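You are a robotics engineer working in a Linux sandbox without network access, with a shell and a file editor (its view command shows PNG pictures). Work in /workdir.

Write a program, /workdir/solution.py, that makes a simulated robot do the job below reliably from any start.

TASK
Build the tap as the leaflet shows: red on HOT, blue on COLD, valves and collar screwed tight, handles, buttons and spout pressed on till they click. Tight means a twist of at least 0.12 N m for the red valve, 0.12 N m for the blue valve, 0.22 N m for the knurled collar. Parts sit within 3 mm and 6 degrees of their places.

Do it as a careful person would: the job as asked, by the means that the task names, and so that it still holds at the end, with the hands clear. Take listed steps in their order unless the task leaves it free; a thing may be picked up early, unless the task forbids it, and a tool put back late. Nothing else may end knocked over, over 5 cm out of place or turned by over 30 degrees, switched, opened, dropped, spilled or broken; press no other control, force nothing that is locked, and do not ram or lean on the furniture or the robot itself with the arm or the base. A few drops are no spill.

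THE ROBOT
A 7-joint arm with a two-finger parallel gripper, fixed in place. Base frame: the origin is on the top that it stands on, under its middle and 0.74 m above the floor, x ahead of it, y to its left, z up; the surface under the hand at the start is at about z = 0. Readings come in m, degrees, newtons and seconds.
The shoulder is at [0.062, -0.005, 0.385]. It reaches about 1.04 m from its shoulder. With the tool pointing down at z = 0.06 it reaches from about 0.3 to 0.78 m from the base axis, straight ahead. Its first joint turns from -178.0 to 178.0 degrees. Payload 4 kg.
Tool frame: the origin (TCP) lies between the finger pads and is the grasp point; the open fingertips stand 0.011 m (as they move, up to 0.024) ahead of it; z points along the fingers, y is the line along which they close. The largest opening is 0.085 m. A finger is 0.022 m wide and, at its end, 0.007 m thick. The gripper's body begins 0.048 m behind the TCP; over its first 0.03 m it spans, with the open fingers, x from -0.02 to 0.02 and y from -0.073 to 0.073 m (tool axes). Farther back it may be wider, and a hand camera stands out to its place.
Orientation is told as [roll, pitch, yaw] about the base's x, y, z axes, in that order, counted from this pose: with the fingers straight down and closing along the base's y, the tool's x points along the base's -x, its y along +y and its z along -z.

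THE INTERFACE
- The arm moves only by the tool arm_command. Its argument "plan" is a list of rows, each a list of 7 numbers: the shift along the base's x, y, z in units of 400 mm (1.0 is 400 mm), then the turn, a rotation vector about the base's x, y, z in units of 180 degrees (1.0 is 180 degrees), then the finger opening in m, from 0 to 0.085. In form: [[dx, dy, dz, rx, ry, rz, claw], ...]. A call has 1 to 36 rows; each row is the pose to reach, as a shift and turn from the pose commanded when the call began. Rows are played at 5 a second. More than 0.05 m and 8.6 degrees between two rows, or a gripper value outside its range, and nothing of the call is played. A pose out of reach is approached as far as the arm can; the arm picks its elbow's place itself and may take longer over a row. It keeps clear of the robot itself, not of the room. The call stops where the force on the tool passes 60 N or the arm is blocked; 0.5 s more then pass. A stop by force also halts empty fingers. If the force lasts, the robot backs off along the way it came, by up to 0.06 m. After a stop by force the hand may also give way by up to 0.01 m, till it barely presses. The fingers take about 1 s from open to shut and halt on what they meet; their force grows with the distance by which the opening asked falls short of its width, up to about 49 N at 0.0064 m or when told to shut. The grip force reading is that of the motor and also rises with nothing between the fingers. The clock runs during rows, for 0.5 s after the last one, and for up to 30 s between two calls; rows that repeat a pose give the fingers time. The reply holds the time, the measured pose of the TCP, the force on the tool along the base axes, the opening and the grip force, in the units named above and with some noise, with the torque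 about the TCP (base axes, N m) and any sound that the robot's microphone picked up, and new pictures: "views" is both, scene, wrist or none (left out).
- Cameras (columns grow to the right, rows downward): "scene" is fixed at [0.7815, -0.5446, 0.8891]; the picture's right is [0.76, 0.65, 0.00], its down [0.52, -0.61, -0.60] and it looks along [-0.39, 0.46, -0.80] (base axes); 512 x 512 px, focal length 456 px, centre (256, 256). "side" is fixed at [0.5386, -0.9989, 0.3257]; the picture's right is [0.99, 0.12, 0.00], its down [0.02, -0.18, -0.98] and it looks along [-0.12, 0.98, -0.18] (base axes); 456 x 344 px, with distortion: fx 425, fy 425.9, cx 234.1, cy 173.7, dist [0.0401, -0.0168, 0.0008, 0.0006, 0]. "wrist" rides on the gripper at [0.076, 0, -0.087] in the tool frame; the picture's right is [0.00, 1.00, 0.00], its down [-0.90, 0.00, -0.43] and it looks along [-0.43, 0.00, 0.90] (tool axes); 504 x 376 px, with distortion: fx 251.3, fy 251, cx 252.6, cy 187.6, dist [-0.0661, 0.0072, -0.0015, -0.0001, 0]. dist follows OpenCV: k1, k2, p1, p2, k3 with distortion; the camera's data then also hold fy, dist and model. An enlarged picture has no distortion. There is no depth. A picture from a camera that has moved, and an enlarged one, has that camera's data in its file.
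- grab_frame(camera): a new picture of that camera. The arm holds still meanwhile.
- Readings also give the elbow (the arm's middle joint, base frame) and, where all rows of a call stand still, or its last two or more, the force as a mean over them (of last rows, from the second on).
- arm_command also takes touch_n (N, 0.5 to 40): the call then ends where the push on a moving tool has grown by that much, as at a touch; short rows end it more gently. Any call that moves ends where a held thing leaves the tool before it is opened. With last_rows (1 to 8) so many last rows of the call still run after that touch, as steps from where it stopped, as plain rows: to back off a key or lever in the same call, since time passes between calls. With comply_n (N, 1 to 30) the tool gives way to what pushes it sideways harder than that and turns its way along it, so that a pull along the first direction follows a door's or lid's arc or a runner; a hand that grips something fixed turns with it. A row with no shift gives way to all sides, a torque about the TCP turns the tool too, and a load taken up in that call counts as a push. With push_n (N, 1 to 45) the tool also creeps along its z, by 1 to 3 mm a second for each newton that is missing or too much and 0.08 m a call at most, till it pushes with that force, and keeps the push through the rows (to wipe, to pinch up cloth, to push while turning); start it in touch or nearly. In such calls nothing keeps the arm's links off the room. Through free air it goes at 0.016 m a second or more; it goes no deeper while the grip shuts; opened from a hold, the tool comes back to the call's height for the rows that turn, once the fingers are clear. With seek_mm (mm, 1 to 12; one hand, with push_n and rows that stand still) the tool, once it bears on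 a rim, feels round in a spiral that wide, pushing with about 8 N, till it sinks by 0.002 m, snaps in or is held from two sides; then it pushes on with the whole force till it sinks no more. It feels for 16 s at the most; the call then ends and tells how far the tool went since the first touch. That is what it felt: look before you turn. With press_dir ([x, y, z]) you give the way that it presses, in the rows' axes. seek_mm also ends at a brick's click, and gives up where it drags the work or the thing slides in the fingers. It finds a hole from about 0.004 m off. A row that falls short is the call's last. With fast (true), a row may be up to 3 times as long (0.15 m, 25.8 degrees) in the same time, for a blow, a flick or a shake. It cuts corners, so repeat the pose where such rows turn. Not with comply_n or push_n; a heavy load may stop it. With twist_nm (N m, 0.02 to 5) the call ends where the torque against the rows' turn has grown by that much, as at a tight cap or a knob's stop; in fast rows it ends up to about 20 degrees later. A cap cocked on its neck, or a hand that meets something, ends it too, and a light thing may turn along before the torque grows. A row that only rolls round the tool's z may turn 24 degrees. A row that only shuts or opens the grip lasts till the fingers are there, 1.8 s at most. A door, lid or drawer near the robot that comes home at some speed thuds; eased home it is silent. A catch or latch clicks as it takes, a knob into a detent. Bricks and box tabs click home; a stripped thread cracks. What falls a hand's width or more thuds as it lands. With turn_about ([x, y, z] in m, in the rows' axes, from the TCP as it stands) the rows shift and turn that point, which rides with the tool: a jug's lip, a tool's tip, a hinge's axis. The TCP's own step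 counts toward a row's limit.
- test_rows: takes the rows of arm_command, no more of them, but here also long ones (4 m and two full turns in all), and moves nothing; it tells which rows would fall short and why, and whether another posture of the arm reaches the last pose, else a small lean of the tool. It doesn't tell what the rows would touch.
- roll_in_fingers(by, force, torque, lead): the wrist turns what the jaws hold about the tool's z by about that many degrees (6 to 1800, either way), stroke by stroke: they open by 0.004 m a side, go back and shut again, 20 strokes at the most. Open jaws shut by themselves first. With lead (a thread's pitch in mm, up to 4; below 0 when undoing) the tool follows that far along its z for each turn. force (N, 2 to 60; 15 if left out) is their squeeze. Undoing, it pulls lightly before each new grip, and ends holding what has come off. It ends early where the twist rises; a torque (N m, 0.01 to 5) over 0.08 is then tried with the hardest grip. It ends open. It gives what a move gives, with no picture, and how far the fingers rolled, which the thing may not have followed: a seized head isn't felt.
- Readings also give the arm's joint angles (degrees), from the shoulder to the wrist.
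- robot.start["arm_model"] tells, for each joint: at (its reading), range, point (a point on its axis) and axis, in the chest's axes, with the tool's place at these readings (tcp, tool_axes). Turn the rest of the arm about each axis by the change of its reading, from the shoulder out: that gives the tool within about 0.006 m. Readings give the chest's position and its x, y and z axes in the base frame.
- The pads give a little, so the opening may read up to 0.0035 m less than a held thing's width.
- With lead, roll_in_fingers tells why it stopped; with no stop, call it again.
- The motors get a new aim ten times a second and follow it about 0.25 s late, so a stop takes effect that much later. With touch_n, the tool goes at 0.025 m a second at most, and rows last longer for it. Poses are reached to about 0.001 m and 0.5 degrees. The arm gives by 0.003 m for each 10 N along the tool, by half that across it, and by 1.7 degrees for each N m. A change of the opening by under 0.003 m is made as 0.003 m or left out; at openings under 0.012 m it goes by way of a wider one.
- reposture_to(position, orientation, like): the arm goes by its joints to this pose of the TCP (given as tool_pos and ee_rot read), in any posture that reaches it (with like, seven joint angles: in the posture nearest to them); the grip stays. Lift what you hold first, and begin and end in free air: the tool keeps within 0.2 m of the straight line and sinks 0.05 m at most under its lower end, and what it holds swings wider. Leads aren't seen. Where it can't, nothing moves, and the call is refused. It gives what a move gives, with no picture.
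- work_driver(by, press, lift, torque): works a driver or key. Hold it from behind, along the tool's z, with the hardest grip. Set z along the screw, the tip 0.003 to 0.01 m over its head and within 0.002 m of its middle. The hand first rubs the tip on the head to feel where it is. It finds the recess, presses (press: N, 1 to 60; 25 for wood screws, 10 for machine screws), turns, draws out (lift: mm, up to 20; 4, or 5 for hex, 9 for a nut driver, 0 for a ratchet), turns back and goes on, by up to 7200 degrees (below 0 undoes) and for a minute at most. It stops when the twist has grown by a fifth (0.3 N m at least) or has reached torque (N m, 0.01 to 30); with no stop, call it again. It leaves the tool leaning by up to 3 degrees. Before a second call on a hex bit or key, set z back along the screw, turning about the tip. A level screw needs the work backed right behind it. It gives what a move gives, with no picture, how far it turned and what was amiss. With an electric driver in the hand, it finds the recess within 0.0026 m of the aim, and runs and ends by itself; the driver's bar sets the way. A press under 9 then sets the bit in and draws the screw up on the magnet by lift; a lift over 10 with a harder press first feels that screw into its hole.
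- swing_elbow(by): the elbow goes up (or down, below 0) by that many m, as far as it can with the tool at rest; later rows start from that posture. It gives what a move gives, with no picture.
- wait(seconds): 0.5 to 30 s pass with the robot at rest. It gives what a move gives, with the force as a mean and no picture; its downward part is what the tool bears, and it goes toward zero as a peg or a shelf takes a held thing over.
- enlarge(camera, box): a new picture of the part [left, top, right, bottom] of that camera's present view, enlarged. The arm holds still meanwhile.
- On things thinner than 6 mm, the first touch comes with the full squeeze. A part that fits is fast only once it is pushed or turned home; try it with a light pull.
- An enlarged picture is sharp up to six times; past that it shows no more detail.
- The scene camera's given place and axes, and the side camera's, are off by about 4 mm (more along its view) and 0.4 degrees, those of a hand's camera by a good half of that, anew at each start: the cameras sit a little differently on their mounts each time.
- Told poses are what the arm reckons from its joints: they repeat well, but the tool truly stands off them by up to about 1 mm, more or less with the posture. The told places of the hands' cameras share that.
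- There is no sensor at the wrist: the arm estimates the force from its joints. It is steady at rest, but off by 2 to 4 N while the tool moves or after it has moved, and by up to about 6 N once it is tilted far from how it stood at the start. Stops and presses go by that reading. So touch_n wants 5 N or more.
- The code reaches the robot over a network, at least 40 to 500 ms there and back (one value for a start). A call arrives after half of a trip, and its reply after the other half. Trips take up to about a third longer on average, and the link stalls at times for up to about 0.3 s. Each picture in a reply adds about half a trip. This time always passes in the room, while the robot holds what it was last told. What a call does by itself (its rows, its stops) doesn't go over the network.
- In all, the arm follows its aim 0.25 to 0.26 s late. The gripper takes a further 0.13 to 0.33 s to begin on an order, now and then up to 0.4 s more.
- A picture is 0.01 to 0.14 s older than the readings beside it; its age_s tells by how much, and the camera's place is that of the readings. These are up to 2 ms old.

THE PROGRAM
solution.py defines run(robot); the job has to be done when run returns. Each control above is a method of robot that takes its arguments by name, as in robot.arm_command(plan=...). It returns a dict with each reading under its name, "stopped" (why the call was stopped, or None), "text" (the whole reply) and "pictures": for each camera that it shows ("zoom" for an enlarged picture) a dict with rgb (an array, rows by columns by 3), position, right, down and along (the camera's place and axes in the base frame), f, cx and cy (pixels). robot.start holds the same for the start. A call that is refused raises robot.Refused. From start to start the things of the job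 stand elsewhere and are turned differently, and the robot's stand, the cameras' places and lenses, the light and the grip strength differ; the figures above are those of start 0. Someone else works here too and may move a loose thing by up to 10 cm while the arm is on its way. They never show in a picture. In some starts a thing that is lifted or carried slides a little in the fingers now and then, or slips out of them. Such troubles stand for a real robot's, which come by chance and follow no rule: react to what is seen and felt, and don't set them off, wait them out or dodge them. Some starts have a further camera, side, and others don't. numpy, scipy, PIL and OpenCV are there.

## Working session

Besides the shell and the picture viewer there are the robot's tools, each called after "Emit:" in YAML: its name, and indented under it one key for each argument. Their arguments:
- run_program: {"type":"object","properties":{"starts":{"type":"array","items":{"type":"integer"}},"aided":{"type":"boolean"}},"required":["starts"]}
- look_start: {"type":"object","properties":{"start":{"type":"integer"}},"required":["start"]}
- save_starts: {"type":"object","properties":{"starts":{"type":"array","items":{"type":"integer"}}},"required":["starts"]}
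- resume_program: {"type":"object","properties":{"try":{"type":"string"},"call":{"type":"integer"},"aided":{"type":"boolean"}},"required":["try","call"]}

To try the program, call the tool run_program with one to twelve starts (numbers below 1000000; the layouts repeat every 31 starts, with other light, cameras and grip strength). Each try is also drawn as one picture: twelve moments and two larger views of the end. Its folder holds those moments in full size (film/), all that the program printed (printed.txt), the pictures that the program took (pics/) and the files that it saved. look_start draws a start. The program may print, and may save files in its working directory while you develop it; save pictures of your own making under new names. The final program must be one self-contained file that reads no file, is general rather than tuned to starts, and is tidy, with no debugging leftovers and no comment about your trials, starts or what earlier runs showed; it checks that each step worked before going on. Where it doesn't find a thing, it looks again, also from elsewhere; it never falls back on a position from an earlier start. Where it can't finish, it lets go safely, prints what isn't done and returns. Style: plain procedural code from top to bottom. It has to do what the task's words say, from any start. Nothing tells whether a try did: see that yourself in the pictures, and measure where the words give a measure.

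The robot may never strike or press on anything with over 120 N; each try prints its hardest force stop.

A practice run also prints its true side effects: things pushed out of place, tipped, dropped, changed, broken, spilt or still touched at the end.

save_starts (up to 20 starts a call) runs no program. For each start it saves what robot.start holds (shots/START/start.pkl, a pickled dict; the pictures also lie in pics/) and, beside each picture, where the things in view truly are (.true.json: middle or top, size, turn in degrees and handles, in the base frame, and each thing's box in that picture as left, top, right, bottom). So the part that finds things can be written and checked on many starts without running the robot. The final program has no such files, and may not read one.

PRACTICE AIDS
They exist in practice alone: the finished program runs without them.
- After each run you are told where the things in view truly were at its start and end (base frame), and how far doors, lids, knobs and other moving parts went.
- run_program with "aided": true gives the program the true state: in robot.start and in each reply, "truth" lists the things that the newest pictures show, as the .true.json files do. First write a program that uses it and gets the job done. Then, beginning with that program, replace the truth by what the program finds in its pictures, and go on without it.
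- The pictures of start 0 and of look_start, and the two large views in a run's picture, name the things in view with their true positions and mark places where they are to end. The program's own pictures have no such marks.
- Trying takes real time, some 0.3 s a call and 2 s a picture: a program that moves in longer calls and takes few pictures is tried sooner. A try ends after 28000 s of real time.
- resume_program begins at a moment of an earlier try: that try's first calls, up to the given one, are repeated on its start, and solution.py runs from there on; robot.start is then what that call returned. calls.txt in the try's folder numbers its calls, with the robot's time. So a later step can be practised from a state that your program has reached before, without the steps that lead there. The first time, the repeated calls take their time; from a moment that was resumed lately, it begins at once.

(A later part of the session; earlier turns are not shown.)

```bash
cd /workdir; cat src/a_geo.py src/b_see.py src/c_things.py
```

```text
"""Assemble the kitchen tap as its leaflet shows.

Shapes are given in mm; everything else is in m and degrees. A pose is a 4 x 4 matrix.
The tap's frame has its origin on the table under the middle column, x towards COLD and
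y away from the labels. A part's frame has z along its axis, from the end that goes in first.
"""
import itertools
import math
import re
from types import SimpleNamespace

import cv2
import numpy as np
from scipy.spatial import KDTree
from scipy.spatial.transform import Rotation

MM = 0.001
X, Y, Z = np.eye(3)


# ---------------------------------------------------------------- poses

def shift(*vector):
    pose = np.eye(4)
    pose[:3, 3] = np.ravel(vector)
    return pose


def turn(axis, degrees):
    pose = np.eye(4)
    pose[:3, :3] = cv2.Rodrigues(np.asarray(axis, float) * math.radians(degrees))[0]
    return pose


def turn_about(point, axis, degrees):
    return shift(point) @ turn(axis, degrees) @ shift(-point)


def inverse(pose):
    return np.linalg.inv(pose)


def carry(pose, points):
    return np.asarray(points) @ pose[:3, :3].T + pose[:3, 3]


def norm(vectors):
    return np.linalg.norm(vectors, axis=-1)


def unit(vectors):
    return vectors / (norm(vectors)[..., None] + 1e-15)


def angle_between(a, b):
    return math.degrees(math.acos(np.clip(unit(a) @ unit(b), -1, 1)))


def turn_between(start, end):
    """Rotation vector, in degrees about the base axes, from one pose to another."""
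    return Rotation.from_matrix(end[:3, :3] @ start[:3, :3].T).as_rotvec(degrees=True)


def heading(vector):
    return math.degrees(math.atan2(vector[1], vector[0]))


def wrapped(degrees, period=360):
    return (degrees + period / 2) % period - period / 2


def ramp(values, low, high):
    return np.clip((values - low) / (high - low), 0, 1)


# ---------------------------------------------------------------- shapes

BRASS, RED, BLUE, WHITE, WOOD, PAPER, BACKGROUND, PLAIN = range(8)


def skin(rings, paints):
    """Mesh of quadrilaterals over a stack of closed rings, with one paint for each band."""
    a = np.asarray(rings) * MM
    b = np.roll(a, -1, axis=1)
    faces = np.stack([a[:-1], b[:-1], b[1:], a[1:]], axis=2)
    normals = unit(np.cross(b[1:] - a[:-1], a[1:] - b[:-1]))
    paint = np.repeat(np.array(paints)[:, None], a.shape[1], axis=1)
    edges = np.concatenate([np.stack([a[1:-1], b[1:-1]], 2), np.stack([a[:-1], a[1:]], 2)])
    sides = np.concatenate([np.stack([normals[:-1], normals[1:]], 2),
                            np.stack([normals, np.roll(normals, 1, axis=1)], 2)])
    sharp = (sides[:, :, 0] * sides[:, :, 1]).sum(-1) < 0.82
    sharp[:len(a) - 2] |= paint[:-1] != paint[1:]
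    return {'faces': faces.reshape(-1, 4, 3), 'normals': normals.reshape(-1, 3), 'paint': paint.ravel(),
            'edges': edges.reshape(-1, 2, 3), 'sides': sides.reshape(-1, 2, 3), 'sharp': sharp.ravel()}


def circle(facets):
    angles = np.linspace(0, 2 * math.pi, facets, endpoint=False)
    return np.c_[np.cos(angles), np.sin(angles), 0 * angles]


def turned(profile, facets):
    """Solid of revolution; a profile point is (radius, height, paint from there on)."""
    return skin([circle(facets) * r + Z * z for r, z, _ in profile], [p[2] for p in profile[:-1]])


def block(x, y, z, paint):
    corners = np.array([[x[0], y[0], 0], [x[1], y[0], 0], [x[1], y[1], 0], [x[0], y[1], 0]], float)
    middle = corners * 0 + corners.mean(0)
    return skin([middle + Z * z[0], corners + Z * z[0], corners + Z * z[1], middle + Z * z[1]], [paint] * 3)


def placed(mesh, pose):
    return dict(mesh, faces=carry(pose, mesh['faces']), edges=carry(pose, mesh['edges']),
                normals=mesh['normals'] @ pose[:3, :3].T, sides=mesh['sides'] @ pose[:3, :3].T)


def joined(*meshes):
    return {key: np.concatenate([mesh[key] for mesh in meshes]) for key in meshes[0]}


def surface_points(mesh, spacing):
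    points = []
    for a, b, c, d in mesh['faces']:
        s = np.linspace(0, 1, 2 + int(max(norm(b - a), norm(c - d)) / spacing))[:, None, None]
        t = np.linspace(0, 1, 2 + int(max(norm(d - a), norm(c - b)) / spacing))[None, :, None]
        points.append(((a + (b - a) * s) * (1 - t) + (d + (c - d) * s) * t).reshape(-1, 3))
    points = np.concatenate(points)
    return points[np.sort(np.unique(np.round(points / (0.7 * spacing)), axis=0, return_index=True)[1])]


def painted(paint, *points):
    return [(r, z, paint) for r, z in points]


def valve_mesh(colour, facets, corner=30):
    """The cameras see the hexagon's corners 30 degrees from where the fingers and the table meet them."""
    barrel = painted(colour, (0, 0), (8, 0), (9.4, 1.5)) + painted(BRASS, (9.4, 6), (9.4, 20))
    hexagon = painted(BRASS, (0, 20), (13.85, 20), (13.85, 30), (0, 30))
    stem = painted(colour, (9.4, 30), (9.4, 32.5)) + painted(BRASS, (3.9, 32.5), (3.9, 54.9), (2.6, 56), (0, 56))
    return joined(turned(barrel, facets), placed(turned(hexagon, 6), turn(Z, corner)), turned(stem, facets))


def shroud_mesh(_, facets):
    outside = painted(BRASS, (4.9, 16), (15, 16), (15, 0), (18.5, 0), (18.5, 13.8), (17.5, 14.5), (17.5, 19.2),
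                      (17.1, 20))
    return turned(outside + painted(PLAIN, (4.9, 20), (4.9, 16)), facets)


def handle_mesh(colour, facets):
    hub = (painted(PLAIN, (0, 12), (4.3, 12)) + painted(colour, (4.3, 0), (11, 0))
           + painted(BRASS, (11, 5.6), (11, 21.1), (10.55, 22), (6.9, 22), (6.3, 20.5), (6.3, 15), (0, 15)))
    arm = painted(BRASS, (4.15, 10.3)) + painted(colour, (4.15, 19.1), (5.85, 22.25), (5.85, 26), (2.85, 29), (0, 29))
    arms = [placed(turned(arm, facets // 2), turn(Z, yaw) @ shift(0, 0, 14 * MM) @ turn(Y, 90))
            for yaw in range(0, 360, 90)]
    return joined(turned(hub, facets), *arms)


def button_mesh(colour, facets):
    peg = painted(PLAIN, (0, 0), (4.8, 0), (5.7, 1))
    return turned(peg + painted(colour, (5.7, 5.4), (9.46, 5.4), (9.46, 13.4), (7, 16), (0, 16)), facets)


def liner_mesh(_, facets):
    outside = painted(WHITE, (10.8, 0), (12.9, 0), (12.9, 22.6), (16, 22.6), (16, 31.2), (12.1, 31.2))
    return turned(outside + painted(PLAIN, (10.8, 30.15), (10.8, 0)), facets)


def collar_mesh(_, facets):
    outside = painted(BRASS, (11, 21), (17.5, 21), (17.5, 0), (21.4, 0), (21.4, 23.6), (20.8, 24.2), (12.2, 24.2))
    return turned(outside + painted(PLAIN, (11, 22.9), (11, 21)), facets)


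def spout_line(length):
    """Pose on the spout's centre line, so many mm from its foot; the nozzle is towards -y."""
    bent = np.clip(length - 92.5, 0, 50 * math.pi)
    return (shift(0, -50 * MM, min(length, 92.5) * MM) @ turn(X, math.degrees(bent / 50))
            @ shift(0, 50 * MM, max(length - 92.5 - bent, 0) * MM))


def spout_mesh(_, facets):
    leg = [(10.4, s) for s in range(2, 90, 12)]
    bend = [(10.4, s) for s in np.linspace(92.5, 92.5 + 50 * math.pi, facets)]
    profile = [(0, 0), (9, 0)] + leg + bend + [(10.4, 257.5), (12, 257.5), (12, 270.5), (0, 270.5)]
    rings = [carry(spout_line(s), circle(facets) * r * MM) / MM for r, s in profile]
    return skin(rings, [BRASS] * (len(rings) - 1))


def column_mesh(x, facets):
    side = [(26, 20), (26, 24), (18.45, 29), (18.45, 68.8), (18, 70), (11.25, 70), (10.05, 68.7), (10.05, 50)]
    middle = [(20, 20), (20, 69.3), (19.4, 70), (17.1, 70), (17.1, 80.8), (16.3, 82), (14.2, 82), (13, 81), (13, 50)]
    return placed(turned(painted(BRASS, (0, 20), *(side if x else middle), (0, 50)), facets), shift(x * MM, 0, 0))


def body_mesh(facets):
    pipes = [placed(turned(painted(BRASS, (9, 18), (9, 73)), facets), shift(0, 0, 35 * MM) @ turn(Y, side))
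             for side in (-90, 90)]
    return joined(*pipes, *[column_mesh(x, facets) for x in (-90, 0, 90)])


def labels_mesh():
    labels = [(block(x, (-45, -31), (20, 20.2), colour), block(x, (-50.2, -50), (5, 15), colour))
              for x, colour in (((-112, -68), RED), ((68, 112), BLUE))]
    return joined(*itertools.chain(*labels))


def wood_mesh(length, width, height):
    """A wooden block with the two tabs that bolt it to the table."""
    tabs = [block(sorted([side * length / 2, side * (length / 2 + 21)]), (-11, 11), (0, 4), PLAIN) for side in (-1, 1)]
    return joined(block((-length / 2, length / 2), (-width / 2, width / 2), (0, height), WOOD), *tabs)


def leaflet_mesh():
    """A leaning sheet, ruled into panels, on a flat foot."""
    panels = [block((x, x + 81), (-0.5, 0), z, PAPER) for x in np.arange(-202.5, 200, 81) for z in ((9, 141), (141, 273))]
    sheet = joined(block((-210, 210), (0, 2), (0, 304), PAPER), *panels)
    return joined(placed(sheet, shift(0, -96 * MM, 0) @ turn(X, -30)), block((-210, 210), (-90, 96), (0, 2), PLAIN))


def middle_of(mesh):
    return (mesh['faces'].min((0, 1)) + mesh['faces'].max((0, 1))) / 2


# ---------------------------------------------------------------- pictures

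def camera_pose(picture):
    pose = shift(picture['position'])
    axes = np.array([picture['right'], picture['down'], picture['along']], float).T
    pose[:3, :3] = Rotation.from_matrix(axes).as_matrix()
    return pose


def pixels(view, points):
    local = carry(inverse(view.pose), points)
    return view.f * local[..., :2] / np.maximum(local[..., 2:], 1e-3) + view.centre


def rays(view, uv):
    return np.c_[(uv - view.centre) / view.f, np.ones(len(uv))]


def on_level(view, uv, height):
    way = rays(view, uv) @ view.pose[:3, :3].T
    return view.pose[:3, 3] + way * (height - view.pose[2, 3]) / np.minimum(way[:, 2:], -1e-3)


def in_picture(view, uv, border=0):
    return ((uv >= border) & (uv < np.array(view.rgb.shape[1::-1]) - border)).all(-1)


def gradient_tensor(rgb):
    smooth = cv2.GaussianBlur(rgb.astype(np.float32), (0, 0), 0.9)
    gx, gy = cv2.Sobel(smooth, -1, 1, 0) / 8, cv2.Sobel(smooth, -1, 0, 1) / 8
    return np.dstack([(gx * gx - gy * gy).sum(2), 2 * (gx * gy).sum(2)])


def cast(view, mesh, uv):
    """Depth and paint of the mesh's nearest face at each pixel."""
    local = placed(mesh, inverse(view.pose))
    reach = (local['normals'] * local['faces'][:, 0]).sum(1)
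    corners = view.f * local['faces'][..., :2] / np.maximum(local['faces'][..., 2:], 1e-3) + view.centre
    keep = (reach < 0) & (corners.max(1) >= uv.min(0)).all(1) & (corners.min(1) <= uv.max(0)).all(1)
    corners, span = corners[keep], np.roll(corners[keep], -1, axis=1) - corners[keep]
    lines = np.stack([span[..., 1], -span[..., 0],
                      span[..., 0] * corners[..., 1] - span[..., 1] * corners[..., 0]], 0).transpose(2, 0, 1)
    inside = (np.c_[uv, np.ones(len(uv))] @ lines >= -1e-6).all(0)
    slope = rays(view, uv) @ local['normals'][keep].T
    depth = np.c_[np.where(inside, reach[keep] / np.minimum(slope, -1e-9), np.inf), np.full(len(uv), 1e3)]
    return depth.min(1), np.append(local['paint'][keep], BACKGROUND)[depth.argmin(1)]


def contour(view, mesh, spacing, cover=None):
    """Points on the edges of a mesh that the camera can see, and their normals in the picture."""
    edges = mesh['edges']
    facing = np.einsum('eij,ej->ei', mesh['sides'], view.pose[:3, 3] - edges.mean(1)) > 0
    edges = edges[np.where(mesh['sharp'], facing.any(1), facing[:, 0] != facing[:, 1])]
    ends = pixels(view, edges)
    run = np.append(0, np.cumsum(np.minimum(norm(ends[:, 1] - ends[:, 0]), 1000)))
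    along = np.interp(np.arange(spacing / 2, run[-1], spacing), run, np.arange(len(run)))
    index = along.astype(int)
    points = edges[index, 0] + (edges[index, 1] - edges[index, 0]) * (along - index)[:, None]
    normals = unit(ends[index, 1] - ends[index, 0])[:, ::-1] * [1, -1]
    uv = pixels(view, points)
    seen = in_picture(view, uv, 3)
    if seen.any():
        depth = cast(view, joined(mesh, cover) if cover else mesh, uv[seen])[0]
        seen[seen] = carry(inverse(view.pose), points[seen])[:, 2] < depth + 0.4 * MM
    return points[seen], normals[seen]


def edge_offsets(view, uv, normals, width):
    """For each contour point, how far along its normal the picture has an edge, and how surely."""
    steps = np.arange(-int(2.5 * width) - 2, int(2.5 * width) + 3)
    at = (uv[:, None] + normals[:, None] * steps[:, None] - 0.5).astype(np.float32)
    tensor = cv2.remap(view.tensor, at, None, cv2.INTER_LINEAR)
    nx, ny = normals[:, :1], normals[:, 1:]
    aligned = tensor[..., 0] * (nx * nx - ny * ny) + tensor[..., 1] * 2 * nx * ny
    strength = np.sqrt(np.maximum(aligned, 0))
    before, here, after = strength[:, :-2], strength[:, 1:-1], strength[:, 2:]
    peak = (here > before) & (here >= after) & (aligned > 0.7 * norm(tensor))[:, 1:-1]
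    offsets = steps[1:-1] + np.clip(0.5 * (before - after) / np.minimum(before + after - 2 * here, -1e-6), -1, 1)
    weights = peak * ramp(here, view.grain, 3 * view.grain) * np.exp(-0.5 * (offsets / width) ** 2)
    return (weights * offsets).sum(1) / (weights.sum(1) + 1e-9), weights.max(1)


def fit(views, mesh, pose, play, start=2 * MM, axes=np.eye(4), others=(), sway=(0, 0, 0, 0, 0, 0)):
    """Move a mesh till its edges lie on those in the pictures.

    play is how far it may be off: three shifts and three turns, along the given axes. sway is the same
    for the camera on its mount. Returns the pose and the share of the contour that was found.
    """
    scale = np.array([*play, *sway]) * np.tile(np.repeat([1, math.pi / 180], 3), 2)
    middle = middle_of(mesh)
    covers = [joined(view.arm, *others) for view in views]
    moved = np.zeros(12)
    for blur in np.geomspace(start, 0.15 * MM, 6):
        outlines = [contour(view, placed(mesh, pose), 4, cover) for view, cover in zip(views, covers)]
        outlines = [(view, carry(inverse(pose), points), normals)
                    for view, (points, normals) in zip(views, outlines) if len(points) > 10]
        if not outlines:
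            return pose, 0.0
        for _ in range(4):
            pivot = carry(pose, middle)
            matrix, target, found = np.eye(12), -moved, []
            for view, points, normals in outlines:
                points = carry(pose, points)
                uv, local = pixels(view, points), carry(inverse(view.pose), points)
                width = max(blur * view.f / local[:, 2].mean(), 1.0)
                offsets, weights = edge_offsets(view, uv, normals, width)
                seen = np.c_[normals * view.f, -((uv - view.centre) * normals).sum(1)] / local[:, 2:]
                push = seen @ view.pose[:3, :3].T
                rows = np.c_[push @ axes[:3, :3], np.cross(points - pivot, push) @ axes[:3, :3],
                             -seen, -np.cross(local, seen)] * scale / width
                matrix = matrix + 0.1 * (rows.T * weights) @ rows
                target = target + 0.1 * (rows.T * weights) @ offsets / width
                found.append(weights)
            step = np.linalg.solve(matrix, target)
            moved = moved + step
            slide, spin, camera_slide, camera_spin = (step * scale).reshape(4, 3)
            pose = shift(axes[:3, :3] @ slide) @ turn_about(pivot, axes[:3, :3] @ spin, 180 / math.pi) @ pose
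< truncated lines 341-346 >
...cture, pose, grey, arm):
    tensor = gradient_tensor(picture['rgb'])
    grain = max(1.5, 2.5 * math.sqrt(np.percentile(norm(tensor), 30)))
    return SimpleNamespace(rgb=picture['rgb'], pose=pose, f=picture['f'], tensor=tensor, grain=grain, grey=grey,
                           centre=np.array([picture['cx'], picture['cy']], float), arm=arm, layers={},
                           clear=np.ones(tensor.shape[:2], np.float32))


def common_colour(rgb):
    return np.median(np.log(rgb[rgb.max(2) > 70] + 12.0), axis=0)


def hide(view, mesh, border, spared=()):
    """Mark what a mesh covers in the picture, and so many pixels round it, as telling nothing."""
    local = placed(mesh, inverse(view.pose))
    front = ((local['normals'] * local['faces'][:, 0]).sum(1) < 0) & (local['faces'][..., 2] > 0.01).all(1)
    covered = np.zeros(view.clear.shape, np.uint8)
    for corners in np.round(8 * pixels(view, mesh['faces'][front & ~np.isin(mesh['paint'], spared)]) - 4):
        cv2.fillConvexPoly(covered, corners.astype(np.int32), 1, shift=3)
    view.clear[cv2.dilate(covered, None, iterations=border) > 0] = 0


def evidence(rgb, grey, pixel_size):
    """Layers from -1 to 1: for each paint how far a pixel speaks for it, then the direction of edges."""
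    r, g, b = np.moveaxis(np.log(rgb.astype(np.float32) + 12) - grey, 2, 0)
    lit = ramp(np.maximum(r, b), -1.6, -1.2)
    red, blue = lit * ramp(r - 1.25 * g + 0.25 * b, 0.2, 0.4), lit * ramp(b - r, 0.25, 0.55)
    warm = lit * ramp(r - b, 0.08, 0.24) * ramp(r - g, -0.03, 0.03) * (1 - red)
    gold = warm * ramp(g - b, 0.25, 0.5)
    surround = np.log(cv2.medianBlur(rgb[..., 1], min(int(0.04 / pixel_size), 60) * 2 + 1) + 12.0) - grey[1]
    white = ramp(g - surround, 0.04, 0.22) * (1 - ramp(r - b, 0.12, 0.24))
    tensor = gradient_tensor(rgb)
    strength = np.sqrt(norm(tensor))
    edges = tensor * (ramp(strength, 2, 10) / (strength ** 2 + 1e-6))[..., None]
    printed = ramp(cv2.blur(ramp(strength, 3, 8), (7, 7)), 0.2, 0.6) * (1 - gold)
    paints = [warm + gold, 2 * red, 2 * blue, 2 * white, 2 * warm - gold, 2 * printed,
              np.maximum(2 - warm - gold - 2 * red - 2 * blue, 0), 1 + 0 * g]
    return np.dstack([np.dstack(paints) - 1, edges]).astype(np.float32)


def layers_at(view, point, step):
    """The picture's evidence at about one pixel for each step at that point, and its scale."""
    pixel_size = norm(point - view.pose[:3, 3]) / view.f
    scale = min(1.0, 2 ** (round(2 * math.log2(pixel_size / step)) / 2))
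    if scale not in view.layers:
        small = cv2.resize(view.rgb, None, fx=scale, fy=scale, interpolation=cv2.INTER_AREA)
        view.layers[scale] = evidence(small, view.grey, pixel_size / scale)
    clear = cv2.resize(view.clear, None, fx=scale, fy=scale, interpolation=cv2.INTER_AREA)
    return np.pad(view.layers[scale] * clear[..., None], ((1, 1), (1, 1), (0, 0))), scale


def paint_samples(view, mesh, count, cover=None):
    """Points spread over what the camera sees of a mesh and just round it, with their paints."""
    corners = pixels(view, mesh['faces'].reshape(-1, 3))
    low, high = corners.min(0), corners.max(0)
    spacing = math.sqrt((high - low).prod() / count)
    grid = np.stack(np.meshgrid(*[np.arange(a - 1.5 * spacing, b + 2 * spacing, spacing)
                                  for a, b in zip(low, high)]), axis=-1)
    uv = grid.reshape(-1, 2)
    shaded = (mesh['paint'] == WHITE) & (mesh['normals'][:, 2] < 0.6)
    depth, paints = cast(view, dict(mesh, paint=np.where(shaded, PLAIN, mesh['paint'])), uv)
    on = paints != BACKGROUND
    keep = cv2.dilate(on.reshape(grid.shape[:2]).astype(np.uint8), None, iterations=2).ravel() > 0
    depth[~on] = depth[on].max(initial=0.01)
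    if cover:
        keep &= cast(view, cover, uv)[0] > depth
    keep &= paints != PLAIN
    return carry(view.pose, rays(view, uv) * depth[:, None])[keep], paints[keep]


def grid(step, reach, rise=0):
    """Shifts in steps, so far each way over the table and so far up and down."""
    flat, upright = [np.arange(-int(far / step), int(far / step) + 1) * step for far in (reach, rise)]
    return np.stack(np.meshgrid(flat, flat, upright), axis=-1).reshape(-1, 3)


def agreement(view, layers, scale, mesh, slides):
    """For each shift of a mesh, how well its paints and edges agree with a picture's evidence."""
    rim, normals = contour(view, mesh, 2 / scale)
    if len(rim) < 8:
        return np.zeros(len(slides))
    spots, paints = paint_samples(view, mesh, 130)
    lens = np.array([[view.f * scale, 0, view.centre[0] * scale + 1], [0, view.f * scale, view.centre[1] * scale + 1],
                     [0, 0, 1]]) @ view.pose[:3, :3].T
    points = np.concatenate([spots, rim]) - view.pose[:3, 3]
    u, v, w = (lens @ points.T).astype(np.float32)[..., None] + (lens @ slides.T).astype(np.float32)[:, None]
    cells = (np.clip(v / w, 0, len(layers) - 1).astype(int) * layers.shape[1]
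             + np.clip(u / w, 0, layers.shape[1] - 1).astype(int)) * layers.shape[2]
    weights = 1 / np.bincount(paints)[paints] / len(set(paints))
    colour = weights @ layers.take(cells[:len(spots)] + paints[:, None])
    nx, ny = normals.T
    edges = (nx * nx - ny * ny) @ layers.take(cells[len(spots):] + 8) + 2 * nx * ny @ layers.take(cells[len(spots):] + 9)
    return 0.3 * colour + 0.7 * edges / len(rim)


def best_first(matches):
    return sorted(matches, key=lambda match: -match[0])


def search(views, mesh, poses, step, slides):
    """Give each pose the shift that suits the pictures best. Returns their scores and poses, the best first."""
    sheets = [(view, *layers_at(view, carry(poses[0], middle_of(mesh)), step)) for view in views]
    matches = []
    for pose in poses:
        scores = np.mean([agreement(*sheet, placed(mesh, pose), slides) for sheet in sheets], axis=0)
        matches.append((scores.max(), shift(slides[scores.argmax()]) @ pose))
    return best_first(matches)


def best_match(view, thing, poses, step, reach):
    return search([view], thing.rough, poses, step, grid(step, reach))[0]


def blobs(view, paint, height, step, spacing, within):
    """Places at that height, the strongest first, where the picture shows a paint."""
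    layers, scale = layers_at(view, on_level(view, np.array([view.rgb.shape[1::-1]]) / 2, height)[0], step)
    strength = cv2.GaussianBlur(np.maximum(layers[..., paint], 0), (0, 0), 1.5)
    rows, columns = np.nonzero(strength > 0.1)
    points = on_level(view, (np.c_[columns, rows] - 0.5) / scale, height)[np.argsort(-strength[rows, columns])]
    points, places = points[within(points)], []
    while len(points):
        places.append(points[0])
        points = points[norm(points - points[0]) > spacing]
    return places


def colour_match(view, mesh, others=()):
    """From 0 to 1, how well the least fitting of a mesh's paints shows in the picture."""
    layers, scale = layers_at(view, middle_of(mesh), MM)
    spots, paints = paint_samples(view, mesh, 500, joined(view.arm, *others))
    uv = pixels(view, spots)
    seen = in_picture(view, uv, 1) & (paints != BACKGROUND)
    columns, rows = (uv[seen] * scale + 1).astype(int).T
    values, paints = layers[rows, columns, paints[seen]], paints[seen]
    return min([(1 + values[paints == p].mean()) / 2 for p in set(paints) if (paints == p).sum() > 5], default=0)


def letter_turn(view, button, paint):
    """By how many degrees a button must be turned about its axis for x to be its letter's right, and how surely."""
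    x, y = np.meshgrid(*[np.arange(-5.5, 5.55, 0.1)] * 2)
    if paint == RED:
        ink = (abs(x) < 3.3) & (abs(y) < 4) & ((abs(x) > 1.6) | (abs(y) < 0.7))
    else:
        ink = (abs(np.hypot(x, y) - 2.9) < 0.75) & ((x < 0) | (abs(y) > 1.2))
    letter = cv2.GaussianBlur(ink.astype(np.float32), (0, 0), 2)[8:-8, 8:-8]
    face, green = np.dstack([x, y, 16 + 0 * x]) * MM, view.rgb[..., 1].astype(np.float32)
    scores = []
    for degrees in range(-180, 180):
        uv = pixels(view, carry(button @ turn(Z, degrees), face)) - 0.5
        patch = cv2.remap(green, uv.astype(np.float32), None, cv2.INTER_LINEAR)
        scores.append(cv2.matchTemplate(patch, letter, cv2.TM_CCOEFF_NORMED).max())
    return int(np.argmax(scores)) - 180, max(scores)


def ink_share(view, labels, others):
    """How much of the labels' places shows their colours."""
    layers, scale = layers_at(view, middle_of(labels), 0.5 * MM)
    spots, paints = paint_samples(view, labels, 6000)
    uv = pixels(view, spots)
    seen = in_picture(view, uv, 1) & (paints != BACKGROUND)
    columns, rows = (uv[seen] * scale + 1).astype(int).T
    return np.maximum(layers[rows, columns, paints[seen]], 0).sum() / max(seen.sum(), 1)


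# ---------------------------------------------------------------- things

ROUND = range(0, 360, 15)


def resting(mesh, tilt, yaw):
    """Pose of a mesh that is tipped by that much and rests with its middle over the origin."""
    pose = turn(Z, yaw) @ tilt @ shift(-middle_of(mesh))
    return shift(0, 0, -carry(pose, mesh['faces'])[..., 2].min()) @ pose


def new_thing(name, mesh, rough, paint, step, reach, rests):
    """step and reach tell how finely and how far round a patch of its paint a thing is looked for."""
    return SimpleNamespace(name=name, kind=name, mesh=mesh, rough=rough, paint=paint, step=step * MM, reach=reach * MM,
                           rests=rests, tumbles=[], points=surface_points(rough, min(step, 6) * MM), pose=None,
                           size=norm(np.ptp(mesh['faces'], axis=(0, 1))), last_seen=None, done=False)


def new_fixtures():
    board, rack, holder = wood_mesh(280, 100, 20), wood_mesh(120, 40, 16), wood_mesh(50, 50, 32)
    sheet, half_round = leaflet_mesh(), [turn(Z, yaw) for yaw in range(0, 180, 12)]
    return (new_thing('tap', joined(body_mesh(32), board), joined(body_mesh(10), board), BRASS, 7, 70, half_round),
            new_thing('leaflet', sheet, sheet, PAPER, 8, 110, [turn(Z, yaw) for yaw in range(-32, 33, 4)]),
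            new_thing('rack', rack, rack, WOOD, 5, 50, half_round),
            new_thing('holder', holder, holder, WOOD, 4, 30, half_round))


def waist(centre, width, depth, turns, across=X, cost=0, span=(0, 0)):
    """Places to grip, repeated round a part's axis.

    depth is how far the pads reach below the centre; span tells from where to where along the axis they can bear.
    """
    bearing = centre + Z * np.linspace(*span, 6)[:, None]
    return [SimpleNamespace(centre=carry(pose, centre) * MM, bearing=carry(pose, bearing) * MM, across=carry(pose, across),
                            width=width * MM, depth=depth * MM, cost=cost) for pose in (turn(Z, degrees) for degrees in turns)]


def ends(length, depth):
    """Places to grip a part that lies on its side from end to end."""
    return waist((0, 0, length / 2), length, depth, [0], Z, 1) + waist((0, 0, length / 2), length, depth, [0], -Z, 1)


def waists_of(kind):
    if kind == 'valve':
        return (waist((0, 0, 33), 27.7, 10, range(0, 360, 60), span=(-13, -3)) + ends(56, 5.5)
                + waist((0, 0, 33), 24, 10, range(30, 360, 60), span=(-13, -3))
                + waist((0, 0, 45), 7.8, 9, range(0, 360, 30), cost=3, span=(-10, 10))
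                + waist((0, 0, 7), 18.8, 9, range(0, 360, 30), cost=3, span=(-5, 10)))
    if kind == 'handle':
        return (waist((0, 0, 14), 58, 9, range(0, 360, 90)) + waist((0, 24, 14), 11.7, 8, range(0, 360, 90))
                + waist((0, 24, 14), 11.7, 8, range(0, 360, 90), -X))
    if kind == 'spout':
        along = [place for pose in map(spout_line, (40, 120, 150, 180, 210, 240)) for way in (1, -1)
                 for place in waist(pose[:3, 3] / MM, 22, 8, [0], way * pose[:3, 1], 4)]
        return (waist((0, -3, 105), 21, 15, [0]) + waist((0, -3, 105), 21, 15, [0], -X, 1)
                + waist((0, -4.8, 114), 21, 12, [0], X, 1) + waist((0, -4.8, 114), 21, 12, [0], -X, 2)
                + waist((0, 0, 75), 21, 8, ROUND, cost=3, span=(-10, 10)) + along)
    height, width, depth, span, length = {'shroud': (10, 37, 7, (-10, 4), 20), 'button': (10, 19, 4.5, (-4.5, 3.5), 16),
                                          'liner': (27, 32, 4.5, (-4, 4), 31.2), 'collar': (17, 42.8, 7.5, (-17, 6), 24.2)}[kind]
    return waist((0, 0, height), width, depth, ROUND, span=span) + ends(length, 4.5 if kind == 'button' else 7)


def new_part(kind, paint, x):
    """landing is the height at which a part comes to rest on the tap, home that at which it is fast."""
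    make, step, reach, period, tilts, landing, home = {
        'valve': (valve_mesh, 3, 33, 60, [(X, 90), (X, 0)], 55, 50),
        'shroud': (shroud_mesh, 2.5, 20, 15, [(X, 0), (X, 90), (X, 180)], 70, 70),
        'handle': (handle_mesh, 3, 33, 90, [(X, 0), (X, 180), (X, 27), (X, 153)], 94.8, 93),
        'button': (button_mesh, 2, 12, 15, [(X, 0), (X, 90), (X, 50), (X, 180)], 112, 110),
        'liner': (liner_mesh, 2.5, 20, 15, [(X, 0), (X, 82), (X, 180)], 79, 60),
        'collar': (collar_mesh, 2.5, 25, 15, [(X, 0), (X, 90), (X, 180)], 75.2, 70.5),
        'spout': (spout_mesh, 5, 90, 360, [(X, 3), (Y, 90), (Y, -90)], 54.5, 52.5)}[kind]
    mesh = make(paint, 32)
    solid = valve_mesh(paint, 32, 0) if kind == 'valve' else mesh
    rests = [[resting(solid, turn(axis, tilt), yaw) for yaw in range(0, 360 if tilt % 180 else period, 15)]
             for axis, tilt in tilts]
    if kind == 'spout':
        rests[0] = [shift(0, 0, 4 * MM) @ rest for rest in rests[0]]
    name = {RED: 'red ', BLUE: 'blue '}.get(paint, '') + kind + {-90: ' on HOT', 0: '', 90: ' on COLD'}[x]
    part = new_thing(name, mesh, make(paint, 12), paint, step, reach, rests[0])
    part.kind, part.solid, part.period, part.tumbles = kind, solid, period, sum(rests[1:], [])
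    part.x, part.landing, part.home = x * MM, landing * MM, home * MM
    part.spins = {'handle': (0, 90, 180, 270), 'button': (0, 180) if paint == RED else (0,), 'spout': (0,)}.get(kind, ROUND)
    part.waists = waists_of(kind)
    return part


def new_parts():
    """The parts in the order of the leaflet."""
    return [new_part(*part) for part in (
        ('valve', RED, -90), ('valve', BLUE, 90), ('shroud', BRASS, -90), ('shroud', BRASS, 90),
        ('handle', RED, -90), ('handle', BLUE, 90), ('button', RED, -90), ('button', BLUE, 90),
        ('liner', WHITE, 0), ('collar', BRASS, 0), ('spout', BRASS, 0))]


def attitudes(part):
    """Poses of a part with its middle at the origin, turned every way in steps of about 20 degrees."""
    return [turn(Z, yaw) @ turn(X, tilt) @ turn(Z, spin) @ shift(-middle_of(part.mesh)) for tilt in range(0, 181, 18)
            for yaw in np.linspace(0, 360, max(round(18 * math.sin(math.radians(tilt))), 1), endpoint=False)
            for spin in np.linspace(0, part.period, round(part.period / 22), endpoint=False)]


def centre_of(thing, pose=None):
    return carry(thing.pose if pose is None else pose, middle_of(thing.mesh))
```

```bash
cd /workdir; cat src/d_arm.py
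```

```text
# ---------------------------------------------------------------- the arm

class Mishap(Exception):
    """A step did not go as it should."""


now = SimpleNamespace()

SHOULDER = np.array([0.06, 0, 0.3847])
UPPER_ARM, FOREARM, HAND = 0.4207, 0.3144, 0.3093
JOINT_LOW, JOINT_HIGH = np.array([(-165, 165), (-120, 120), (-1, 1), (12, 142), (-165, 165), (-110, 110), (-160, 160)]).T
MARGIN = 0.02
LEVERS = np.radians([0.9, 0.9, 0.6, 0.65, 0.35, 0.35, 0.13])
CORNERS = np.array(list(itertools.product((0, 1), repeat=3)))[:, None]
STAND = surface_points(joined(block((-105, 125), (-130, 227), (0, 102), PLAIN), block((5, 115), (-55, 55), (100, 450), PLAIN),
                              block((-90, -20), (140, 210), (100, 900), PLAIN)), 12 * MM)


def tool_pose(joints):
    a, b, c, d, e, f, g = joints
    upper = shift(SHOULDER) @ turn(Z, a) @ shift(0, -0.0117, 0) @ turn(Y, b) @ turn(Z, -c)
    fore = upper @ shift(0, 0.0127, UPPER_ARM) @ turn(Y, d) @ turn(Z, -e)
    return fore @ shift(0, 0, FOREARM) @ turn(Y, f) @ turn(Z, 180 - g) @ shift(0, 0, HAND)


def postures(tool):
    """The sets of joint angles that reach a pose with the elbow straight up and with room to spare."""
    wrist = tool[:3, 3] - HAND * tool[:3, 2] - SHOULDER
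    bend = math.acos(np.clip((wrist @ wrist - UPPER_ARM ** 2 - FOREARM ** 2) / (2 * UPPER_ARM * FOREARM), -1, 1))
    lean = (math.atan2(math.hypot(*wrist[:2]), wrist[2])
            - math.atan2(FOREARM * math.sin(bend), UPPER_ARM + FOREARM * math.cos(bend)))
    a, b, d = heading(wrist), math.degrees(lean), math.degrees(bend)
    rest = (turn(Z, a) @ turn(Y, b + d))[:3, :3].T @ tool[:3, :3]
    e, f, g = -heading(rest[:, 2]), math.degrees(math.acos(np.clip(rest[2, 2], -1, 1))), heading(rest[2])
    both = wrapped(np.array([[a, b, 0, d, e, f, g], [a, b, 0, d, e + 180, -f, g + 180]]))
    return list(both[((both > JOINT_LOW) & (both < JOINT_HIGH)).all(1)])


def joint_span(start, end):
    return np.abs(end - start).max()


def fingertip(opening):
    """How far the fingertips stand ahead of the grasp point."""
    return math.sqrt(0.0575 ** 2 - (opening / 2 - 0.0066) ** 2) - 0.0338


def arm_boxes(joints, opening):
    """Low and high corners of boxes in the tool's frame: fingers, gripper, camera, wrist, forearm and elbow."""
    w, t = opening / 2 / MM, fingertip(opening) / MM
    finger = [((-11, w, t - 38), (11, w + 7, t)), ((-11, w + 7, t - 38), (11, w + 14, t - 6)),
              ((-17, w, -48), (17, w + 34, t - 37)), ((-22, w + 6, -48), (22, 64 + w / 4, max(t - 59, -47)))]
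    other = [((low[0], -high[1], low[2]), (high[0], -low[1], high[2])) for low, high in finger]
    body = [((-22, -64 - w / 4, -98), (22, 64 + w / 4, -47)), ((-60, -48, -170), (42, 48, -78)),
            ((35, -20, -126), (105, 20, -76)), ((30, -52, -170), (80, 52, -134)), ((-52, -52, -365), (52, 52, -170))]
    forearm = (turn(Y, joints[5]) @ turn(Z, 180 - joints[6]))[2, :3]
    links = [-Z * HAND / MM - forearm * along + [[-half], [half]] for along, half in ((100, 55), (200, 55), (314, 70))]
    return np.array(finger + other + body + links) * MM


def present_boxes(joints):
    """The arm's boxes, and after them those of the part that it holds."""
    pieces = np.array_split(carry(now.hold, now.held.points), 1 + int(now.held.size / 0.04)) if now.held else []
    return np.array([*arm_boxes(joints, now.width), *[(piece.min(0), piece.max(0)) for piece in pieces]])


def known_things(*left_out):
    return [thing for thing in now.things
            if thing.pose is not None and thing is not now.held and all(thing is not other for other in left_out)]


def obstacles(*left_out):
    return np.concatenate([STAND] + [carry(thing.pose, thing.points) for thing in known_things(*left_out)])


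def clearance(tool, boxes, points, enough):
    """Distance from boxes that ride on the tool to the nearest point, up to enough."""
    local = tool[:3, :3].T @ (points - tool[:3, 3]).T
    for group in (boxes[:8], boxes[8:13], boxes[13:]):
        low, high = group[:, 0, :, None], group[:, 1, :, None]
        near = local[:, ((local > low.min(0) - enough) & (local < high.max(0) + enough)).all(0)]
        outside = np.maximum(np.maximum(low - near, near - high), 0)
        enough = min(enough, math.sqrt((outside ** 2).sum(1).min(initial=1)))
    return enough


def headroom(tool, boxes):
    """Height of the boxes over the table; nothing, where they leave the space round the tap."""
    corners = carry(tool, boxes[:, 0] + CORNERS * (boxes[:, 1] - boxes[:, 0]))
    if now.tap.pose is not None and (carry(inverse(now.tap.pose), corners)[..., :2] > (0.68, 0.46)).any():
        return 0
    return corners[..., 2].min()


def take_readings(reply):
    now.tool = shift(reply['tool_pos'])
    now.tool[:3, :3] = Rotation.from_euler('xyz', reply['ee_rot'], degrees=True).as_matrix() * [-1, 1, -1]
    now.joints, now.force = np.array(reply['joint angles']), np.array(reply['force'])
    now.width, now.stop = min(reply['gripper_width'], 0.085), reply['stopped']
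    for sound in re.findall('snap|click|pop', str(reply.get('heard'))):
        now.clicked = sound != 'pop'


def miss(goal):
    """How far the fingers are from where they would be in that pose."""
    return norm(goal[:3, 3] - now.tool[:3, 3]) + 0.03 * math.radians(norm(turn_between(now.tool, goal)))


def command(control, aim=None, **arguments):
    """Call a control. Rows count from the pose last commanded, so that is kept track of as now.aim."""
    try:
        take_readings(getattr(now.robot, control)(**arguments))
    except now.robot.Refused as refusal:
        raise Mishap(f'{control} was refused: {refusal}')
    if aim is None or now.stop or miss(aim) > 3 * MM:
        now.aim, now.aim_weight = now.tool, 0
    else:
        now.aim_weight = 8 if control == 'reposture_to' else now.aim_weight + 1
        now.aim = shift((now.tool[:3, 3] - aim[:3, 3]) / now.aim_weight) @ aim


def stand_still():
    command('arm_command', now.aim, plan=[[0, 0, 0, 0, 0, 0, now.opening]])


def push_down(force, **options):
    """Open fingers spread a little under the load, and are left so lest they drag what they bear on."""
    command('arm_command', plan=[[0, 0, 0, 0, 0, 0, now.opening]] * 12, push_n=force, press_dir=[0, 0, -1], **options)
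    if now.opening:
        now.opening = now.width


def set_fingers(opening):
    if abs(opening - now.opening) > MM:
        now.opening = float(min(opening, 0.085))
        stand_still()


def move(goal, step=0.04, **options):
    """Move the hand along a straight line. It may be stopped by a touch that is asked for, but by nothing else."""
    slide, spin = goal[:3, 3] - now.aim[:3, 3], turn_between(now.aim, goal)
    count = min(36, 1 + int(max(norm(slide) / step, norm(spin) / 8)))
    shares = np.arange(1, count + 1)[:, None] / count
    plan = np.c_[shares * slide / 0.4, shares * spin / 180, 0 * shares + now.opening]
    command('arm_command', goal, plan=plan.tolist(), **options)
    if now.stop and not options:
        raise Mishap(now.stop)


def lifted(pose, height):
    return shift(0, 0, height) @ pose


def settle(goal):
    for _ in range(3):
        move(goal)
        if miss(goal) < MM:
            return
    if miss(goal) > 3 * MM:
        raise Mishap('the hand does not get to its place')


def ease_off():
    """Raise the hand till it hardly presses."""
    for _ in range(3):
        if now.force[2] > 6:
            move(lifted(now.aim, (now.force[2] - 3) * 0.3 * MM))


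def line_is_clear(start, end, joints, points):
    """Whether the hand can go straight without coming much nearer to anything than it is at the start."""
    boxes, slide, spin = present_boxes(joints), end[:3, 3] - start[:3, 3], turn_between(start, end)
    needed = clearance(start, boxes, points, 12 * MM) - 2 * MM
    for share in np.linspace(0, 1, 2 + int(norm(slide) / 0.01 + norm(spin) / 3))[1:]:
        tool = shift(share * slide) @ turn_about(start[:3, 3], spin, share) @ start
        if clearance(tool, boxes, points, 12 * MM) < needed or headroom(tool, boxes) <= 0:
            return False
    return True


def swing_top(start, end, points, margin):
    """How high the hand gets in a swing between two postures; infinite if it comes that near to anything."""
    way, top = np.linspace(start, end, 2 + int(np.abs(end - start) @ LEVERS / (1.25 * margin))), 0
    for joints in [*way[::-4], *way]:
        tool, boxes = tool_pose(joints), present_boxes(joints)
        if headroom(tool, boxes) < 0.03 or clearance(tool, boxes, points, margin) < margin:
            return math.inf
        top = max(top, tool[2, 3])
    return top


def can_swing(start, end, points, margin):
    return swing_top(start, end, points, margin) < math.inf


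def ways_out(tool, joints, points, margin=MARGIN):
    """Poses in the open, with their joint angles, to which the hand can back straight off; the nearest first."""
    if can_swing(joints, joints, points, margin):
        yield tool, joints
    slants = [unit(rise * Z + side) for rise in (1.5, 0.3) for side in circle(8)]
    for distance in (0.04, 0.08, 0.14, 0.2):
        for way in (Z, -tool[:3, 2], *slants):
            pose = shift(distance * way) @ tool
            nearest = min(postures(pose), key=lambda other: joint_span(joints, other), default=None)
            if (nearest is not None and can_swing(nearest, nearest, points, margin)
                    and line_is_clear(tool, pose, joints, points)):
                yield pose, nearest
                break


def has_way_out(tool, joints, points):
    return any(ways_out(tool, joints, points))


def back_off():
    for pose, _ in ways_out(now.tool, now.joints, obstacles()):
        if miss(pose) > 0.06:
            return move(pose)


def spread_fingers(opening):
    """Set the empty fingers, at a distance from whatever they would meet."""
    if clearance(now.tool, arm_boxes(now.joints, opening), obstacles(), 3 * MM) < 3 * MM and opening > now.opening:
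        back_off()
    set_fingers(opening)


def swing(end):
    """Go to these joint angles, all joints together, in stages that tip a held part only a little."""
    downs = [tool_pose(joints)[2, :3] for joints in np.linspace(now.joints, end, 12)]
    tipping = sum(angle_between(a, b) for a, b in zip(downs, downs[1:])) if now.held else 0
    for joints in np.linspace(now.joints, end, 2 + int(max(joint_span(now.joints[:6], end[:6]) / 60, tipping / 30)))[1:]:
        tool = tool_pose(joints)
        orientation = Rotation.from_matrix(tool[:3, :3] * [-1, 1, -1]).as_euler('xyz', degrees=True)
        try:
            command('reposture_to', tool, position=tool[:3, 3].tolist(), orientation=orientation.tolist(),
                    like=joints.tolist())
        except Mishap:
            for step in np.linspace(now.joints, joints, 6)[1:]:
                move(tool_pose(step))
        if now.stop:
            raise Mishap(now.stop)


def routes(first, last):
    """Ways between two postures, as lists of postures: direct, or by a posture near the middle."""
    yield [first, last]
    for b, d, e, f in itertools.product((0, -8, -16, -26, -40), (0, -20, 20), (0, -50, 50), (0, -30, 30)):
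        bend = (first + last) / 2 * (1, 1, 0, 1, 1, 1, 1) + (0, b, 0, d, e, f, 0)
        if ((bend > JOINT_LOW) & (bend < JOINT_HIGH)).all():
            yield [first, bend, last]


def winding_route(first, last, points, margin):
    """A way between two postures, found by growing trees of clear swings from both till they meet."""
    def nearest(tree, joints):
        return min(tree, key=lambda branch: norm((branch[-1] - joints) * LEVERS))

    low = np.maximum(np.minimum(first, last) - (25, 50, 0, 40, 70, 50, 40), JOINT_LOW)
    high = np.minimum(np.maximum(first, last) + (25, 10, 0, 20, 70, 50, 40), JOINT_HIGH)
    trees = [[first]], [[last]]
    for side in (0, 1) * 400:
        aim = now.dice.uniform(low, high) * (1, 1, 0, 1, 1, 1, 1)
        branch = nearest(trees[side], aim)
        tip = branch[-1] + (aim - branch[-1]) * now.dice.uniform(0.05, 0.6)
        if can_swing(branch[-1], tip, points, margin):
            trees[side].append(branch + [tip])
            other = nearest(trees[1 - side], tip)
            if can_swing(tip, other[-1], points, margin):
                route = branch + [tip] + other[::-1]
                return straightened(route[::-1] if side else route, points, margin)
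    return None


def straightened(route, points, margin):
    for index in range(len(route) - 1, 0, -1):
        if index == 1 or can_swing(route[0], route[index], points, margin):
            return [route[0], *straightened(route[index:], points, margin)]
    return route


def best_route(goal, joints, points, reluctance, margin):
    """The pose to back off to and the postures to swing through on a short, low and clear way to a goal."""
    def judge(option):
        top = max(swing_top(a, b, points, margin) for a, b in zip(option[1], option[1][1:]))
        return (10 if now.held else 1) * (top - max(now.tool[2, 3], goal[2, 3])), option

    def clear_ends(pose, posture):
        return [(other, angles, norm(other[:3, 3] - pose[:3, 3]))
                for other, angles in itertools.islice(ways_out(pose, posture, points, margin), 3)]

    pairs = list(itertools.product(clear_ends(now.tool, now.joints), clear_ends(goal, joints)))
    best = cheapest([(reluctance * out + 2 * back + norm(np.diff(route, axis=0) * LEVERS).sum() + 0.1 * len(route),
                      (pose, route)) for (pose, first, out), (_, last, back) in pairs
                     for route in routes(first, last)], judge, 0.1)[1]
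    if best or not pairs:
        return best
    (pose, first, _), (_, last, _) = pairs[0]
    route = winding_route(first, last, points, margin)
    return route and (pose, route)


def travel(goal, joints):
    """Take the hand to a pose and posture by a way that is clear of everything known."""
    points = obstacles()
    if (miss(goal) < 0.1 and norm(turn_between(now.tool, goal)) < 20 and joint_span(now.joints, joints) < 70
            and line_is_clear(now.tool, goal, joints, points)):
        return move(goal)
    for reluctance in (2, 100, 100):
        way = (best_route(goal, joints, points, reluctance, MARGIN)
               or best_route(goal, joints, points, reluctance, MARGIN / 2))
        if not way:
            break
        start, route = way
        if miss(start) < MM:
            for posture in route[1:]:
                swing(posture)
            return move(goal)
        move(start)
    raise Mishap('there is no clear way for the arm')


def cheapest(options, judge, slack=0.5):
    """Of (cost, option) pairs the best, as (cost, result); judge(option) gives a further cost and the result."""
    best, possible = (math.inf, None), 0
    for cost, option in sorted(options, key=lambda pair: pair[0]):
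        if cost + slack >= best[0] or possible >= 16:
            break
        further, result = judge(option)
        possible += further < math.inf
        if cost + further < best[0]:
            best = (cost + further, result)
    return best


def awkwardness(tool, rise, start):
    """Cost of working with the hand between a pose and one so much higher, and the joint angles at the top.

    After the same mishap has come again and again, chance has a say in the cost, so that other ways get tried.
    """
    best = (math.inf, None)
    for low, high in itertools.product(postures(tool), postures(lifted(tool, rise))):
        cost = (0.8 * (angle_between(tool[:3, 2], -Z) / 30) ** 2 + joint_span(start, high) / 120
                + (joint_span(low, high) / 40) ** 2 + 1 - ramp(min(abs(low[5]), abs(high[5])), 3, 18))
        best = min(best, (cost + now.repeats * now.dice.random(), high), key=lambda pair: pair[0])
    return best


def go_to_any(poses, costs, rise=0):
    """Travel to the handiest of some poses, or so much above it. Returns the one chosen."""
    points = obstacles()

    def judge(option):
        top = lifted(option[0], rise)
        boxes = present_boxes(option[1])
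        gap = min(clearance(top, boxes, points, 0.02), headroom(top, boxes))
        return (0.02 - gap) * 100 if gap > 5 * MM and has_way_out(top, option[1], points) else math.inf, option

    rated = [(awkwardness(pose, rise, now.joints), pose) for pose in poses]
    choice = cheapest([(cost + more, (pose, joints)) for ((cost, joints), pose), more in zip(rated, costs)], judge)[1]
    if choice is None:
        raise Mishap('the place is out of reach')
    travel(lifted(choice[0], rise), choice[1])
    return choice[0]


def hand_pose(point, side, tilt=0):
    """The tool at a point, with its camera towards that side; tilt lifts the camera."""
    return shift(point) @ turn(Z, side) @ turn(Y, -tilt) @ turn(X, 180)
```

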